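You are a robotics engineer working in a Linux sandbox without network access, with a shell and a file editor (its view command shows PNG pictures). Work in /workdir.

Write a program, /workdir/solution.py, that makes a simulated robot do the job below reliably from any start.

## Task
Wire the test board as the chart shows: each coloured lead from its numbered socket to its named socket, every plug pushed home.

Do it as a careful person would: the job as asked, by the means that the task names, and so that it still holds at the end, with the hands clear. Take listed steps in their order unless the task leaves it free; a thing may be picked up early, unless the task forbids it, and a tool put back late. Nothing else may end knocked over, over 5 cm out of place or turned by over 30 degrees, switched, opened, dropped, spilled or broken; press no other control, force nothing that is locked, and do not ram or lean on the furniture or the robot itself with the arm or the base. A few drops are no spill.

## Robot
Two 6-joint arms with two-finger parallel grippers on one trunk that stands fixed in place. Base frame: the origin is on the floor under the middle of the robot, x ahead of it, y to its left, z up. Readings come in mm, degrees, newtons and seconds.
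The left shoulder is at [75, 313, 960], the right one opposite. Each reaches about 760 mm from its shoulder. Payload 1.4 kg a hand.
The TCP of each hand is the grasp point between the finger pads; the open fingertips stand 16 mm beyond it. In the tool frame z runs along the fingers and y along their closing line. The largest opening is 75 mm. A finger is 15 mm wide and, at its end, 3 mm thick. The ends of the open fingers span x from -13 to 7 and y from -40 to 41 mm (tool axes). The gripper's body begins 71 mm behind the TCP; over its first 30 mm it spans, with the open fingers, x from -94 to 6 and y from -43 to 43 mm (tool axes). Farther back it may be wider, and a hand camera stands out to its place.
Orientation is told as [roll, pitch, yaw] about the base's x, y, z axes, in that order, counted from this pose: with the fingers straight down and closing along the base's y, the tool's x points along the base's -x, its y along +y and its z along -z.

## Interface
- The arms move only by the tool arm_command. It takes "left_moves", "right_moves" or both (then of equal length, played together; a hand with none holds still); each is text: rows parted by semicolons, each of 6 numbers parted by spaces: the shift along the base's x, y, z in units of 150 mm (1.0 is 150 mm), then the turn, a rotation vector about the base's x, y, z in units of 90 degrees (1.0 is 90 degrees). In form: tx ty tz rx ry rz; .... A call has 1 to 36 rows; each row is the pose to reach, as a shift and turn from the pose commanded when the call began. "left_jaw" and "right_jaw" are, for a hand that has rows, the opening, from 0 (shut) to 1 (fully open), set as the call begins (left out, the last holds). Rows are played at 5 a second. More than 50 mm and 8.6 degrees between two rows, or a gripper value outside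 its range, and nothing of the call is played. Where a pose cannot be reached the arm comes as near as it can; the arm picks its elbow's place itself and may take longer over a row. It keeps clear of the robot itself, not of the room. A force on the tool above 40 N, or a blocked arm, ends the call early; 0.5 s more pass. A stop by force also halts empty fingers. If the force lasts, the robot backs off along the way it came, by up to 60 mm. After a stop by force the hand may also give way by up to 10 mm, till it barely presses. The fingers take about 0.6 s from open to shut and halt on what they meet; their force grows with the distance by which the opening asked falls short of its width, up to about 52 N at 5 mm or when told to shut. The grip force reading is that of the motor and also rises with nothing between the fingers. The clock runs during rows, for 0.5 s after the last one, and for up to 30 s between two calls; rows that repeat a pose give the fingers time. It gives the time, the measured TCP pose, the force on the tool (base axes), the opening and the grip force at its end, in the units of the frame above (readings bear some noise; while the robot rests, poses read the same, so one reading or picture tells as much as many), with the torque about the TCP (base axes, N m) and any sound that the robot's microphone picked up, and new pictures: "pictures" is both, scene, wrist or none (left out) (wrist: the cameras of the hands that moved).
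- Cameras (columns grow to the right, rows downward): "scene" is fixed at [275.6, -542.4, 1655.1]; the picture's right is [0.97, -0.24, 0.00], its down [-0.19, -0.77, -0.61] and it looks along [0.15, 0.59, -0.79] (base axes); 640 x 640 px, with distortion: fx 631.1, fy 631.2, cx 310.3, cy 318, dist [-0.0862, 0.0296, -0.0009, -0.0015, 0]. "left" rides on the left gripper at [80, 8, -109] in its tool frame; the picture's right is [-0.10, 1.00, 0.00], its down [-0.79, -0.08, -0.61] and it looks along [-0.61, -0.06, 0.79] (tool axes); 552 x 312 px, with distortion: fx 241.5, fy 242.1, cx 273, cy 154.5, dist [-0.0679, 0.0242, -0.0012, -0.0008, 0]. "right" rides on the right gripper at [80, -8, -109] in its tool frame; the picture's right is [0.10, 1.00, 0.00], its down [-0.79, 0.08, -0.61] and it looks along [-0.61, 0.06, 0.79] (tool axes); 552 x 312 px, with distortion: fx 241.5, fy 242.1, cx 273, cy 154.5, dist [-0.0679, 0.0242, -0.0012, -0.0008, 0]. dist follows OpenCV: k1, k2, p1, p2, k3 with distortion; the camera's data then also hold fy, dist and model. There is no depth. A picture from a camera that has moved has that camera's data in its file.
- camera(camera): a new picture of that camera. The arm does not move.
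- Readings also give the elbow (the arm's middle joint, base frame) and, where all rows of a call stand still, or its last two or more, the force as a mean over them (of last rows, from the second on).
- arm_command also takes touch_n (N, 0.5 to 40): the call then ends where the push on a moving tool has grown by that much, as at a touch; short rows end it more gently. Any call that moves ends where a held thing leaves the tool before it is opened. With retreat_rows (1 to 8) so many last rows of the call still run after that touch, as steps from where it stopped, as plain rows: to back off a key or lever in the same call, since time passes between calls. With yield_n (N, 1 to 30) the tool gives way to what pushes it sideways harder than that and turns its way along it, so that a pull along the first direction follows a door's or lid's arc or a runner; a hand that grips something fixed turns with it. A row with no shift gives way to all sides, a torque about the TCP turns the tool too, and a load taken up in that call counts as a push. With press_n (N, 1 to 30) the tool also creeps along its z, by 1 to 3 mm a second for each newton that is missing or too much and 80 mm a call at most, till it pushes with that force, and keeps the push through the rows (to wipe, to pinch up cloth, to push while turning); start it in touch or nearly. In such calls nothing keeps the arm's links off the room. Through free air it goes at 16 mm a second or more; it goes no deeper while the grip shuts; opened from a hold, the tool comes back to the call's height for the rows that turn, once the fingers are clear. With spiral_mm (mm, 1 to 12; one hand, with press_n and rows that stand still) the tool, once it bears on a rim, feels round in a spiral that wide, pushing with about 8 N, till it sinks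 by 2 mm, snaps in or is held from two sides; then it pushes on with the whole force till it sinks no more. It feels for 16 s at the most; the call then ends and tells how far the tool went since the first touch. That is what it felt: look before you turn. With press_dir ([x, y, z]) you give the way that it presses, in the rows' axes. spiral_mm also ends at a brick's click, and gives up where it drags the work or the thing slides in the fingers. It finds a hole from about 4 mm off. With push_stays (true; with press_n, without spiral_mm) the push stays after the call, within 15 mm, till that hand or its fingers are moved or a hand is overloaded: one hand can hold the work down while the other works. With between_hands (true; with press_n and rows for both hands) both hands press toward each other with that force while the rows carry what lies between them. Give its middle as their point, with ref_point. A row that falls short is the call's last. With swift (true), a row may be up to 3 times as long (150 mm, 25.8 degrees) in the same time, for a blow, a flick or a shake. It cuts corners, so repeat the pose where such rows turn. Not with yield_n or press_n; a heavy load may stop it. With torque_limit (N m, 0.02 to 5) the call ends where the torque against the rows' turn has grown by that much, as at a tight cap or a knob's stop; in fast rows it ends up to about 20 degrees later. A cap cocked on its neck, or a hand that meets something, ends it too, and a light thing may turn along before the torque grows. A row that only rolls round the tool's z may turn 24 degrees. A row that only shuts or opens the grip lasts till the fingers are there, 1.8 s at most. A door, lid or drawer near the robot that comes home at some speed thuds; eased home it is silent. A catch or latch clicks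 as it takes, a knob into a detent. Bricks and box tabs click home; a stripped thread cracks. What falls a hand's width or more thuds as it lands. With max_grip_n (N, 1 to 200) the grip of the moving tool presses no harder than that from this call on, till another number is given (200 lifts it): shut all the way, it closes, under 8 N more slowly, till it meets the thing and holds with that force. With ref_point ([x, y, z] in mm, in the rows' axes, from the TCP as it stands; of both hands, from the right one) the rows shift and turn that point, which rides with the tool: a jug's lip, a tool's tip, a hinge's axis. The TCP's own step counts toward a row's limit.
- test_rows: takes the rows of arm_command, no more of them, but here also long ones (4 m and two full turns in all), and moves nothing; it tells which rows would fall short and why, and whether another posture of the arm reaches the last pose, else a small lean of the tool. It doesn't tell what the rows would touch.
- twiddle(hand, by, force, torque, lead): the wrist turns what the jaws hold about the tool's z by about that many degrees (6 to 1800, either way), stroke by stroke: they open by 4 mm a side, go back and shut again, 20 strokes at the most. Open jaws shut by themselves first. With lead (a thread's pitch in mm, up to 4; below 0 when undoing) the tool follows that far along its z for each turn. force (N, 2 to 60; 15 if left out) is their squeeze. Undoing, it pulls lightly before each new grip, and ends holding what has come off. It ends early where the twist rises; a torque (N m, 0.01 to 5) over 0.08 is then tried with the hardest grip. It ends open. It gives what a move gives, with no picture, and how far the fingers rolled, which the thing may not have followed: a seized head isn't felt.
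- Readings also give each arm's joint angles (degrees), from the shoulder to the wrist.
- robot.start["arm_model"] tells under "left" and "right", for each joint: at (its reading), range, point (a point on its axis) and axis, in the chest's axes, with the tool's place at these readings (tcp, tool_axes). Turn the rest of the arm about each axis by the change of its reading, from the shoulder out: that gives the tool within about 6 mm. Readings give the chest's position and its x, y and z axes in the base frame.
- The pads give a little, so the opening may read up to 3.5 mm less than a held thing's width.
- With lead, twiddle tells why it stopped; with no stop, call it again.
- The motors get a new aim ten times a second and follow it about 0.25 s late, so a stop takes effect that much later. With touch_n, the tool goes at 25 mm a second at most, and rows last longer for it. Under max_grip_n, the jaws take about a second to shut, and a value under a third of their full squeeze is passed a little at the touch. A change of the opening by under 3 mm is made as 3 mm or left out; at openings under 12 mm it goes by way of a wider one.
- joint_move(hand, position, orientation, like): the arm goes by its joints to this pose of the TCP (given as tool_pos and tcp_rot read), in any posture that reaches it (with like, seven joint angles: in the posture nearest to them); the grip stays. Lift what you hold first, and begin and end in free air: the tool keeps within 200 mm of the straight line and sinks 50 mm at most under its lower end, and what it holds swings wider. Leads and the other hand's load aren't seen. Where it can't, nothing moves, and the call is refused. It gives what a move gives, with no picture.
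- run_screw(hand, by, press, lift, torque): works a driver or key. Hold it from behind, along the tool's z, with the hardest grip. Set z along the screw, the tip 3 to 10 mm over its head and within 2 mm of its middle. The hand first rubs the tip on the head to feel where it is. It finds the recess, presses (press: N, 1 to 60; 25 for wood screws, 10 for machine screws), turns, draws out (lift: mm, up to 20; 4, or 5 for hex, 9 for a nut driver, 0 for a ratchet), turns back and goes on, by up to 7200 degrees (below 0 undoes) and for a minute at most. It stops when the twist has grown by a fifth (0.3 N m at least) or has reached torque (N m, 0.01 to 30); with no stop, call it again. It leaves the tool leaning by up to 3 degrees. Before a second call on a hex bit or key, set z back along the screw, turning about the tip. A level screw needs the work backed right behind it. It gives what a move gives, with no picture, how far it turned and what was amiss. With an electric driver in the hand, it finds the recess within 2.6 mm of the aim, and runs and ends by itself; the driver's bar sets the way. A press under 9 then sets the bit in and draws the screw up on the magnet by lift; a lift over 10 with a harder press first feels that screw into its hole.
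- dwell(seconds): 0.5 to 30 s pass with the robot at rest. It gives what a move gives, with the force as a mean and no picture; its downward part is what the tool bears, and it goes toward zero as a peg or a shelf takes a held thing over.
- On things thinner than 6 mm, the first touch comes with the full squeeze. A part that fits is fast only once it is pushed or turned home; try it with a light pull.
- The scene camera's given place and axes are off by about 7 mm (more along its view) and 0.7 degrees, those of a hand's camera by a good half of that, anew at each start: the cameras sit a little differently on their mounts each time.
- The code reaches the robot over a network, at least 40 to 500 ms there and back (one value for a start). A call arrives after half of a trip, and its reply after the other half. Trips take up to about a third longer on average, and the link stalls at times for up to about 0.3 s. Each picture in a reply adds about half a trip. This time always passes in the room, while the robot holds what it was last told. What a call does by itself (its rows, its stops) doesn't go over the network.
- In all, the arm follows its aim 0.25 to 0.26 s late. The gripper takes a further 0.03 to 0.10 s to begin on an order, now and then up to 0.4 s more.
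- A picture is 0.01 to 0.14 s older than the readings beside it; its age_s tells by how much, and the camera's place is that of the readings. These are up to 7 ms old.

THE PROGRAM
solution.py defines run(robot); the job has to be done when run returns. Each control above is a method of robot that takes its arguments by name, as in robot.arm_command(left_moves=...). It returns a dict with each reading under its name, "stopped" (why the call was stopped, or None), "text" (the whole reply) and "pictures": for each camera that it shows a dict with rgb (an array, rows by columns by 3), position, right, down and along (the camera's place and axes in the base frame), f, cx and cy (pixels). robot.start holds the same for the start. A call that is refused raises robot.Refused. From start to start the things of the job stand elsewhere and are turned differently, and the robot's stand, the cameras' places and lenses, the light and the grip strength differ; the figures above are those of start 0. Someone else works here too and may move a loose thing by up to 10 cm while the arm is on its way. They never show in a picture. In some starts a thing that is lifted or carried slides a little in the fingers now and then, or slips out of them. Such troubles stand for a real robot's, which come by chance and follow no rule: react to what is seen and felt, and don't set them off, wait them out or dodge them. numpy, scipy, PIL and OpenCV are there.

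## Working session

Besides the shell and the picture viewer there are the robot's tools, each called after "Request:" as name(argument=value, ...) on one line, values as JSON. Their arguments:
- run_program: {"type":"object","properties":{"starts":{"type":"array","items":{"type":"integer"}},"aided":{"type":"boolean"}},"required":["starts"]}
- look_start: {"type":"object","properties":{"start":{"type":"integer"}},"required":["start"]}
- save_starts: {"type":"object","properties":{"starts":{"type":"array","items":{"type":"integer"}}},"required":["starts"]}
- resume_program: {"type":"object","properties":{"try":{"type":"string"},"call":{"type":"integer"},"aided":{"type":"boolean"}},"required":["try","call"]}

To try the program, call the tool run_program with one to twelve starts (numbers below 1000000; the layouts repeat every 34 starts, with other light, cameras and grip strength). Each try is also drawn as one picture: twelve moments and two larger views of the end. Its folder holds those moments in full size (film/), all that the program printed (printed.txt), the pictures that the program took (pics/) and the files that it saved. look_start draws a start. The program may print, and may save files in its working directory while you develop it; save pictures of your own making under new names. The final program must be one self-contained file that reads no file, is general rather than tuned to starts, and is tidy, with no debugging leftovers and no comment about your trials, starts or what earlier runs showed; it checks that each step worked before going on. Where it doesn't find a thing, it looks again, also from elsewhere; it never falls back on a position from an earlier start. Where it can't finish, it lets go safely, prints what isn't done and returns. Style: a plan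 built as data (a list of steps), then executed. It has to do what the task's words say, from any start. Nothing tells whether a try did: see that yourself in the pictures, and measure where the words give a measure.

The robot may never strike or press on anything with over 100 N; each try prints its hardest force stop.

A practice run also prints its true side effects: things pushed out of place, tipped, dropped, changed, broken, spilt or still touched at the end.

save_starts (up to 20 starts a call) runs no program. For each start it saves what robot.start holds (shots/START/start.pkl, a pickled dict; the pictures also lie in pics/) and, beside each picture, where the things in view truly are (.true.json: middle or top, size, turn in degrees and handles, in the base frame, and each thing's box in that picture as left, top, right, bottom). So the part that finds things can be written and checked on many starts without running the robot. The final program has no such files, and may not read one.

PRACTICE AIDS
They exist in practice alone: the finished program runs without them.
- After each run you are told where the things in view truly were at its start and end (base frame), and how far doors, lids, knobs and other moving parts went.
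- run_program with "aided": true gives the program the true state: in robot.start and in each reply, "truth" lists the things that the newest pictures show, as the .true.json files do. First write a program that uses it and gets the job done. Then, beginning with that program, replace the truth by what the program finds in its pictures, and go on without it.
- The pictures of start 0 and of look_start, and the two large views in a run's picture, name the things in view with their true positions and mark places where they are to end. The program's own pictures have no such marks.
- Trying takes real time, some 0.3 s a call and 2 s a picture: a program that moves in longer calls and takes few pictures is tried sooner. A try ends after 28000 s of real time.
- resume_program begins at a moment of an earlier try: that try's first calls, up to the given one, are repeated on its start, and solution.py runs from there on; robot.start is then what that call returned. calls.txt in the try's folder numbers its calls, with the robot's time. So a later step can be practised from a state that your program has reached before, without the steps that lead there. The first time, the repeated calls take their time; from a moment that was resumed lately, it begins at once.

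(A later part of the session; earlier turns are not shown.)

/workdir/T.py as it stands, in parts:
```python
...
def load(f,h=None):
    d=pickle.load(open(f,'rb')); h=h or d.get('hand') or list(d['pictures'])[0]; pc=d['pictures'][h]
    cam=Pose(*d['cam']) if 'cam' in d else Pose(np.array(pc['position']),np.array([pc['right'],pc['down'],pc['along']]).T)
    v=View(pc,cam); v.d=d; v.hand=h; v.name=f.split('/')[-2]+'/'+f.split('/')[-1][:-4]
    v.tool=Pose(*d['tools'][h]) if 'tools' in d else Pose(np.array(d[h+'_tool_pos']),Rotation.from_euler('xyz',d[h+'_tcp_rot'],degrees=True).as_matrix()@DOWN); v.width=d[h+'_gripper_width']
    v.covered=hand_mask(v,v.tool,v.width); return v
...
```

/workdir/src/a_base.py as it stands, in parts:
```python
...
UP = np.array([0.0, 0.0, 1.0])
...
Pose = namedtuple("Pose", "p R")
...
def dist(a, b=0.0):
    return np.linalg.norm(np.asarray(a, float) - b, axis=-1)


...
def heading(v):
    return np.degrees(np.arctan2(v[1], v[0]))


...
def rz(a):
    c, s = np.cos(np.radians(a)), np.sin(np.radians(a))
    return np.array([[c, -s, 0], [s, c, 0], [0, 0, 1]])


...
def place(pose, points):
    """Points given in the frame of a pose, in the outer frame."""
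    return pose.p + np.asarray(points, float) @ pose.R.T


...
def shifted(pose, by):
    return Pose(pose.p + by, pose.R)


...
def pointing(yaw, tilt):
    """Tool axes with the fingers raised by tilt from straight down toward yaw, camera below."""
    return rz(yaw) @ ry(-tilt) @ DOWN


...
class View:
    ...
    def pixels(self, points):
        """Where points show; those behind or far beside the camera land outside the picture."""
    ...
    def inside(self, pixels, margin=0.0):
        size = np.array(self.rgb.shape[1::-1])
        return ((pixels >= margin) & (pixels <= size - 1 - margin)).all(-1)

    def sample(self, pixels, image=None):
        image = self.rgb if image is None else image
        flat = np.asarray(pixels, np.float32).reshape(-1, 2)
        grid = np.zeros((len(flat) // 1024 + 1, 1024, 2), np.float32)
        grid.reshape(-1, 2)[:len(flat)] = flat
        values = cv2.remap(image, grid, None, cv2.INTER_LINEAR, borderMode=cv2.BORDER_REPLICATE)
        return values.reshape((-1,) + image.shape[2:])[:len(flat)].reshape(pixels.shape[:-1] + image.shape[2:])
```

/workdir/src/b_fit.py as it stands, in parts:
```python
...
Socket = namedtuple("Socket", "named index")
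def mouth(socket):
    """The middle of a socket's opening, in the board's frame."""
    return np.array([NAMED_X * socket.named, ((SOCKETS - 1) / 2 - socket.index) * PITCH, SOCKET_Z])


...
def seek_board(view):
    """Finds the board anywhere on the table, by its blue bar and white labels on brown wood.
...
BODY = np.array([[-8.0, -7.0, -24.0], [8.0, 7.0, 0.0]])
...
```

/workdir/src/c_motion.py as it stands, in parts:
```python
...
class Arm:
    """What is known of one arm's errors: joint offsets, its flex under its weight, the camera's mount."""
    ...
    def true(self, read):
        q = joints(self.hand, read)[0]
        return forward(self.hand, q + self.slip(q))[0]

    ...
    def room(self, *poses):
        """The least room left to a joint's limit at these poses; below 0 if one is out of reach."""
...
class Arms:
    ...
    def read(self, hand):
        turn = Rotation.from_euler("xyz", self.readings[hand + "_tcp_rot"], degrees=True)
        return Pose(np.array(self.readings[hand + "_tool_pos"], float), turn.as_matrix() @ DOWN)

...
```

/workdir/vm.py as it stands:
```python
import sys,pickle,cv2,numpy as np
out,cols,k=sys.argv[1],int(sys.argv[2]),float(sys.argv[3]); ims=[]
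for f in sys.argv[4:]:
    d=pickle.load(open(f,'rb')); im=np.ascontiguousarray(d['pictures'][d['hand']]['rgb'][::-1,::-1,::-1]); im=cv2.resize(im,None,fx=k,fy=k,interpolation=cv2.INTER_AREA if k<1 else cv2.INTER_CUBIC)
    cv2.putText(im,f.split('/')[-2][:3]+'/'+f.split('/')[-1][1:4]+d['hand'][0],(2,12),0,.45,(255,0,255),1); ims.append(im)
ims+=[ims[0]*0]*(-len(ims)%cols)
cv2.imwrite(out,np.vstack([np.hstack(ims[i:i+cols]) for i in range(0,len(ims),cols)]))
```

View /workdir/v/m1.png

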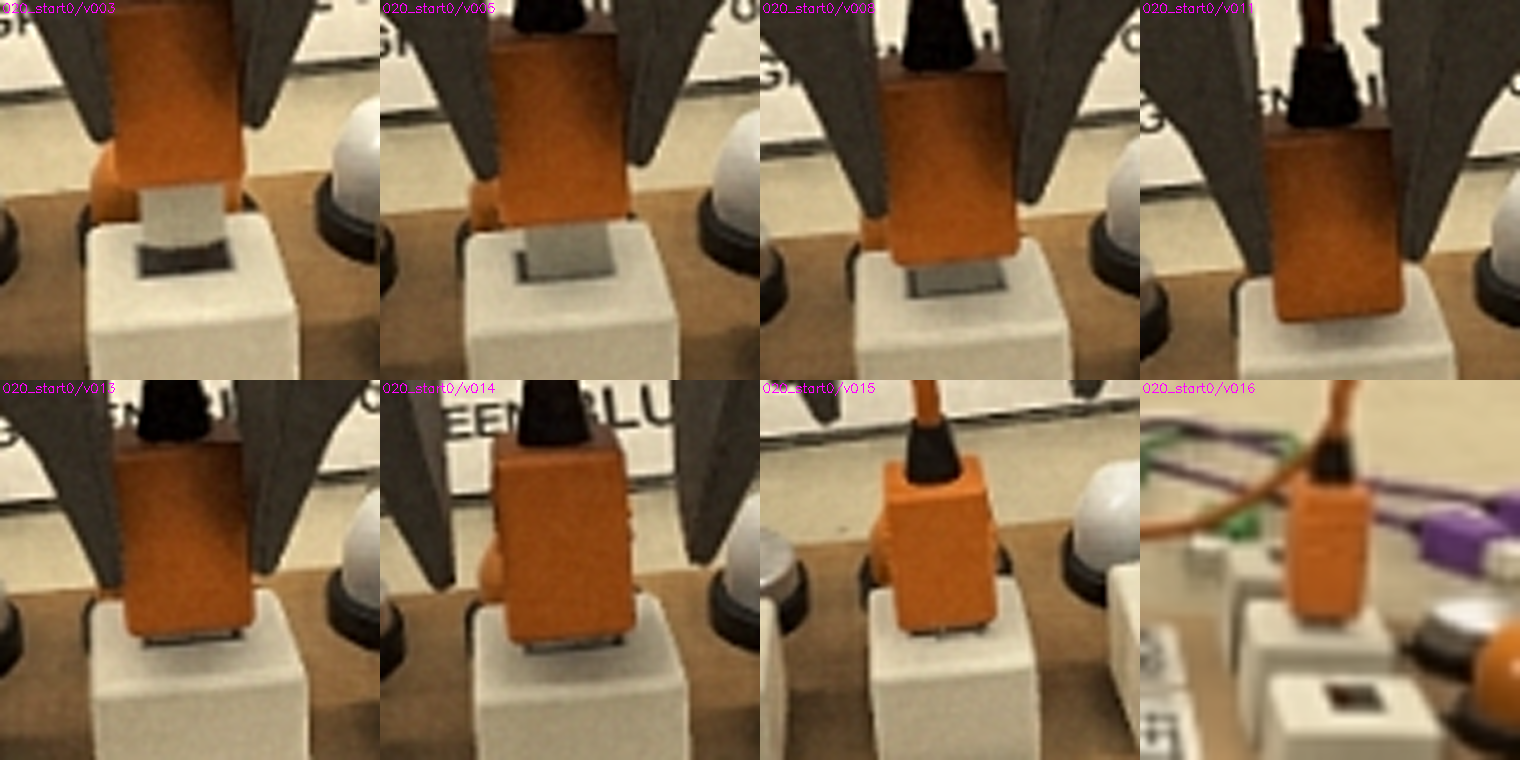

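```bash
cd /workdir
cat > t.py <<'E'
exec(open('T.py').read())
import json
rows=[]
for s in range(34):
    T={}
    for cam in('scene','left','right'):
        for t in json.load(open(f'shots/{s}/pics/000_{cam}.true.json'))['things']: T.setdefault(t['name'],{})[tuple(t['centre'])]=t
    out=[]
    for c in('purple','blue','orange','yellow'):
        if c+' plug' not in T or c+' lead' not in T: out.append(c[0]+' -'); continue
        lead=np.array(list(T[c+' lead'])[0]); best=None
        for t in T[c+' plug'].values():
            p=np.array(t['centre']); d=rz(t['yaw'])[:,1]; d=d*np.sign(d@(lead-p)); h='left' if p[1]>0 else 'right'; A=Arm(h)
            for back in(50,80,110):
                g=p+back*d; g[2]=743
                for mis in(0,20,-20,40,-40,55,-55):
                  for flip in(0,180):
                    for tilt in(0,15,30,40,50):
                        R=pointing(heading(d)+flip+mis,tilt); P=Pose(g-R@[0,0,12],R)
                        if A.room(P,shifted(P,50*UP))>4:
                            k=(abs(mis)+tilt*.5+back*.2,int(p[0]),back,mis,flip,tilt)
                            if best is None or k<best: best=k
        out.append(c[0]+' '+str(best[1:] if best else ('NONE',[x[:2] for x in T[c+' plug']])))
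    print(s,' | '.join(out))
E
python3 t.py
```

```text
0 p (642, 110, 0, 0, 0) | b (618, 50, -20, 180, 40) | o (349, 50, 0, 0, 0) | y -
1 p (619, 50, -20, 0, 30) | b (514, 50, 0, 0, 0) | o (257, 50, 0, 0, 0) | y -
2 p (514, 50, 0, 0, 0) | b (582, 50, 0, 0, 0) | o (260, 50, 0, 0, 0) | y -
3 p (568, 50, 0, 180, 0) | b (602, 50, 20, 0, 30) | o (311, 50, 0, 0, 0) | y -
4 p (504, 50, 0, 0, 0) | b (459, 50, 0, 0, 0) | o (204, 50, 0, 0, 0) | y -
5 p (571, 50, 0, 180, 0) | b (616, 50, -20, 180, 40) | o (298, 50, 0, 0, 0) | y -
6 p ('NONE', [(739.0, 224.0), (781.0, 218.0)]) | b (613, 50, 20, 0, 30) | o (331, 50, 0, 0, 0) | y -
7 p (572, 50, 0, 0, 30) | b (628, 80, 0, 180, 15) | o (311, 50, 0, 0, 0) | y -
8 p (514, 50, 0, 0, 0) | b (536, 50, 0, 0, 0) | o (240, 50, 0, 0, 0) | y -
9 p (522, 50, 0, 0, 0) | b (586, 50, 0, 0, 30) | o (253, 50, 0, 0, 0) | y -
10 p (627, 50, -20, 0, 40) | b (626, 50, -20, 180, 30) | o (335, 50, 0, 0, 0) | y -
11 p (547, 50, 0, 0, 15) | b (518, 50, 0, 180, 0) | o (227, 50, 0, 0, 0) | y -
12 p (634, 50, -20, 0, 50) | b (666, 50, 40, 0, 50) | o (351, 50, 0, 0, 0) | y -
13 p (632, 50, 0, 0, 40) | b (504, 50, 0, 0, 0) | o (287, 50, 0, 0, 0) | y -
14 p (620, 50, -20, 0, 40) | b (607, 50, 0, 180, 40) | o (339, 50, 0, 0, 0) | y -
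15 p (594, 50, 0, 0, 0) | b (611, 50, 0, 0, 0) | o (286, 50, 0, 0, 0) | y -
16 p (572, 50, 0, 0, 0) | b (634, 50, -20, 180, 40) | o (307, 50, 0, 0, 0) | y -
17 p (558, 50, 0, 0, 0) | b (549, 50, 0, 0, 0) | o (301, 50, 0, 0, 0) | y -
18 p (577, 50, 0, 180, 0) | b (595, 50, 0, 0, 30) | o (315, 50, 0, 0, 0) | y -
19 p (549, 50, 0, 0, 15) | b (537, 50, 0, 0, 0) | o (267, 50, 0, 0, 0) | y -
20 p (689, 50, -40, 0, 50) | b (636, 50, 20, 0, 50) | o (352, 50, 0, 0, 0) | y -
21 p (577, 50, 0, 0, 0) | b (576, 50, 0, 180, 0) | o (310, 50, 0, 0, 0) | y -
22 p (675, 50, 40, 180, 40) | b (608, 80, -20, 0, 0) | o (335, 50, 0, 0, 0) | y -
23 p (605, 50, -20, 0, 30) | b (583, 50, 0, 180, 0) | o (308, 50, 0, 0, 0) | y -
24 p (544, 50, 0, 0, 0) | b (522, 50, 0, 0, 0) | o (251, 50, 0, 0, 0) | y -
25 p (673, 50, -20, 0, 50) | b (608, 50, -20, 0, 0) | o (344, 50, 0, 0, 0) | y -
26 p (585, 50, 0, 0, 0) | b (516, 50, 0, 0, 0) | o (258, 50, 0, 0, 0) | y -
27 p (692, 50, -40, 0, 50) | b (648, 50, -20, 180, 40) | o (337, 50, 0, 0, 0) | y -
28 p (572, 50, 0, 0, 0) | b (565, 50, 0, 0, 0) | o (285, 50, 0, 0, 0) | y -
29 p (539, 50, 0, 0, 0) | b (564, 80, 0, 180, 0) | o (238, 50, 0, 0, 0) | y -
30 p (503, 50, 0, 0, 0) | b (520, 50, 0, 0, 0) | o (232, 50, 0, 0, 0) | y -
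31 p (608, 50, 0, 0, 0) | b (575, 50, 0, 0, 0) | o (249, 50, 0, 0, 0) | y -
32 p (526, 50, 0, 0, 0) | b (555, 50, 0, 0, 0) | o (247, 50, 0, 0, 0) | y -
33 p (567, 50, 0, 0, 0) | b (562, 50, 0, 180, 0) | o (373, 50, 0, 0, 0) | y -
```

```bash
cd /workdir
ls src runs | tr '\n' ' '; python3 vm.py v/m1.png 3 0.95 runs/017_start{33,4,9}/v00{1,2}.pkl runs/015_start{4,9,14}/v003.pkl; cp v/m1.png v/m2.png; python3 - <<'E'
import cv2,numpy as np
ims=[cv2.resize(cv2.imread(f'/workdir/shots/{s}/pics/000_scene.png')[60:480,330:640],None,fx=.62,fy=.62,interpolation=cv2.INTER_AREA) for s in (1,2,3,5,6,7,8,10,11,12,13,15,16,17,18,19,20,21,22,24,25,26,27,28)]
cv2.imwrite('/workdir/v/m3.png',np.vstack([np.hstack(ims[i:i+8]) for i in range(0,24,8)]))
E
```

```text
runs: 003_start0 004_start0 005_start0 006_start0 007_start0 008_start0 009_start0 010_start0 011_start0 012_start0 013_start0 014_start0 015_start14 015_start23 015_start33 015_start4 015_start9 016_start23 016_start33 017_start0 017_start33 017_start4 017_start9 018_start0 019_start0 020_start0  src: a_base.py b_fit.py c_motion.py d_survey.py dev.py 
```

View /workdir/v/m2.png

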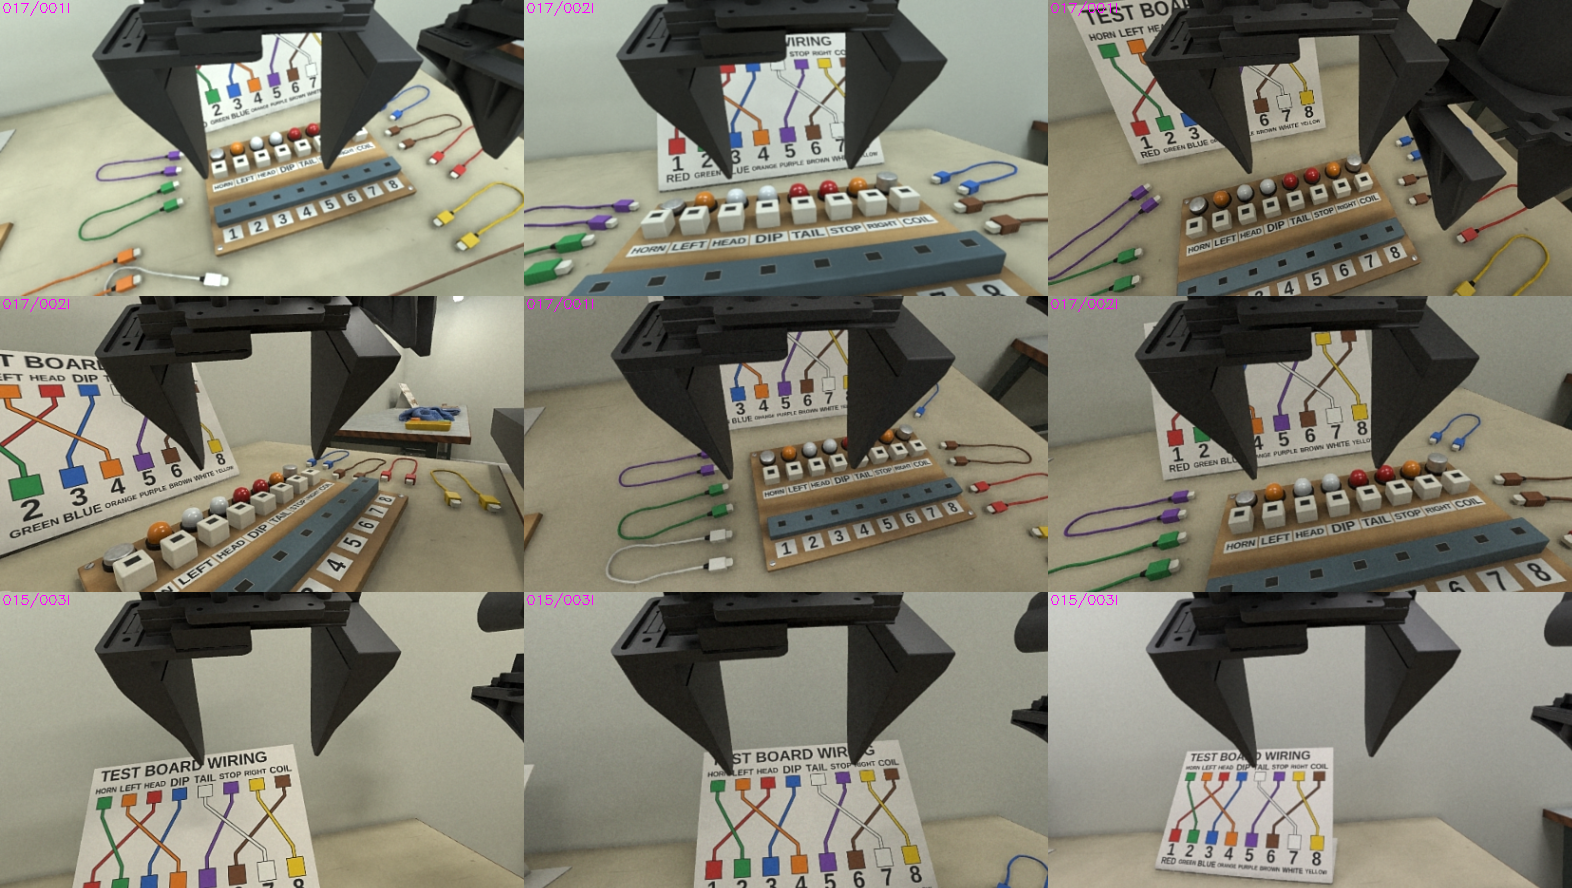

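```bash
cd /workdir
cat > t.py <<'E'
exec(open('T.py').read())
def white_of(v,b):
    pts=np.array([mouth(Socket(False,i))*[1,1,0]+[-30,y,0] for i in range(8) for y in(-11,11)]); u=v.pixels(place(b,pts)); ok=v.inside(u,2)&(v.sample(u,v.covered)==0)
    return np.median(v.sample(u)[ok],0)
def blobs(v,white):
    c=cv2.GaussianBlur(v.rgb,(0,0),.8)/white; ch=(c-c.mean(-1,keepdims=True))/(c.mean(-1,keepdims=True)+.08)
    m=((dist(ch)>.42)&(v.covered==0)).astype(np.uint8); m=cv2.morphologyEx(m,cv2.MORPH_OPEN,np.ones((6,6),np.uint8))
    n,lab,st,cen=cv2.connectedComponentsWithStats(m)
    return [(cen[i],st[i,4],np.median(c[lab==i],0)) for i in range(1,n)]
np.set_printoptions(precision=2)
for s in (4,9,14,23,33):
    v1=load(f'runs/015_start{s}/v001.pkl'); b,_=seek_board(v1); w=white_of(v1,b); v=load(f'runs/015_start{s}/v003.pkl')
    B=sorted(blobs(v,w),key=lambda x:-x[0][0]); print(s,w,len(B))
    if s in(14,23):
        for c,a,col in B: print('   ',c.round(),a,col)
    if s in (14,23,9):
        print('  plugs'); v=load(f'runs/015_start{s}/v005.pkl')
        for c,a,col in blobs(v,w): 
            if a<200: print('   ',c.round(),a,col)
E
python3 t.py
```

```text
4 [180.03 180.69 168.66] 14
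9 [172.06 171.49 163.44] 15
  plugs
    [548.  12.] 136 [0.73 0.29 0.27]
    [460.  91.] 189 [0.17 0.43 0.21]
    [206. 114.] 92 [0.33 0.73 0.44]
    [447. 125.] 169 [0.18 0.29 0.53]
    [475. 220.] 140 [0.52 0.3  0.21]
    [ 79. 226.] 141 [1.08 0.92 0.26]
    [529. 227.] 168 [0.57 0.35 0.21]
    [220. 230.] 74 [0.3  0.72 0.42]
    [242. 230.] 178 [0.92 0.3  0.29]
14 [194.72 194.99 192.5 ] 12
    [418.  56.] 109 [0.84 0.28 0.27]
    [400.  56.] 75 [0.27 0.64 0.38]
    [385. 118.] 61 [1.   0.58 0.3 ]
    [380.  54.] 121 [0.27 0.45 0.82]
    [367. 118.] 68 [0.87 0.32 0.31]
    [359.  53.] 147 [0.97 0.55 0.24]
    [348. 118.] 61 [0.3  0.48 0.86]
    [338.  52.] 86 [0.53 0.34 0.75]
    [316.  52.] 36 [0.53 0.35 0.25]
    [309. 118.] 42 [0.57 0.37 0.79]
    [288. 118.] 80 [1.06 0.9  0.29]
    [269.  48.] 177 [1.03 0.86 0.24]
  plugs
    [331.  52.] 197 [1.02 0.62 0.35]
    [71. 73.] 148 [0.86 0.33 0.32]
    [318.  79.] 177 [0.93 0.56 0.28]
    [ 7. 80.] 162 [1.01 0.86 0.27]
    [93. 96.] 119 [0.85 0.32 0.3 ]
    [540. 140.] 195 [0.18 0.44 0.22]
    [327. 156.] 63 [0.29 0.67 0.4 ]
    [522. 165.] 170 [0.18 0.31 0.59]
    [328. 172.] 54 [0.29 0.67 0.4 ]
    [498. 174.] 189 [0.73 0.42 0.1 ]
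    [ 79. 190.] 48 [0.28 0.46 0.76]
    [251. 196.] 135 [0.77 0.49 0.25]
    [ 88. 202.] 42 [0.3  0.46 0.75]
    [533. 238.] 90 [0.48 0.29 0.2 ]
23 [209.69 207.84 196.81] 13
    [256. 113.] 69 [0.27 0.64 0.37]
    [235.  38.] 217 [0.81 0.26 0.25]
    [234. 117.] 102 [0.94 0.54 0.24]
    [212. 122.] 91 [0.8  0.27 0.26]
    [210.  44.] 144 [0.25 0.61 0.35]
    [192. 126.] 74 [0.25 0.44 0.78]
    [187.  51.] 165 [0.24 0.42 0.78]
    [165.  58.] 178 [0.92 0.52 0.21]
    [143.  64.] 72 [0.5  0.32 0.7 ]
    [136. 138.] 67 [0.99 0.85 0.28]
    [86. 81.] 119 [0.99 0.84 0.25]
    [48. 18.] 101 [0.26 0.44 0.75]
    [17.  3.] 135 [0.26 0.44 0.78]
  plugs
    [150.  57.] 195 [0.96 0.6  0.39]
    [162.  84.] 186 [0.91 0.57 0.31]
    [450.  97.] 152 [0.12 0.31 0.15]
    [442. 128.] 149 [0.15 0.25 0.48]
    [413. 142.] 195 [0.69 0.4  0.09]
    [237. 146.] 78 [0.28 0.63 0.38]
    [239. 163.] 62 [0.28 0.63 0.38]
    [112. 202.] 133 [0.6  0.23 0.21]
    [482. 209.] 114 [0.41 0.25 0.16]
    [535. 210.] 156 [0.44 0.26 0.16]
    [ 54. 269.] 72 [0.91 0.78 0.25]
33 [232.3  246.53 241.7 ] 12
```

```bash
cd /workdir; ls; cat build.sh show.sh; wc src/*
```

```text
T.py
ba.py
ba_views.pkl
boards.npy
build.sh
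cal016.pkl
exp.py
kin.py
lib0.py
mont.py
pics
runs
shots
show.sh
solution.py
src
start0
t.py
v
vm.py
#!/bin/bash
# build.sh [experiment.py]: dev build; build.sh final: final build
cd /workdir
if [ "$1" = final ]; then cat src/[a-z]_*.py > solution.py; else cat src/[a-z]_*.py src/dev.py $1 > solution.py; fi
python3 -c "import solution"
#!/bin/bash
d=$(ls -d /workdir/runs/* | tail -n 1); echo $d; grep -E "${1:-.}" $d/log.txt | cut -c1-${2:-200}
  184   882  6410 src/a_base.py
  270  1944 14389 src/b_fit.py
  123   646  5732 src/c_motion.py
   71   438  3586 src/d_survey.py
   40   159  2391 src/dev.py
  688  4069 32508 total
```

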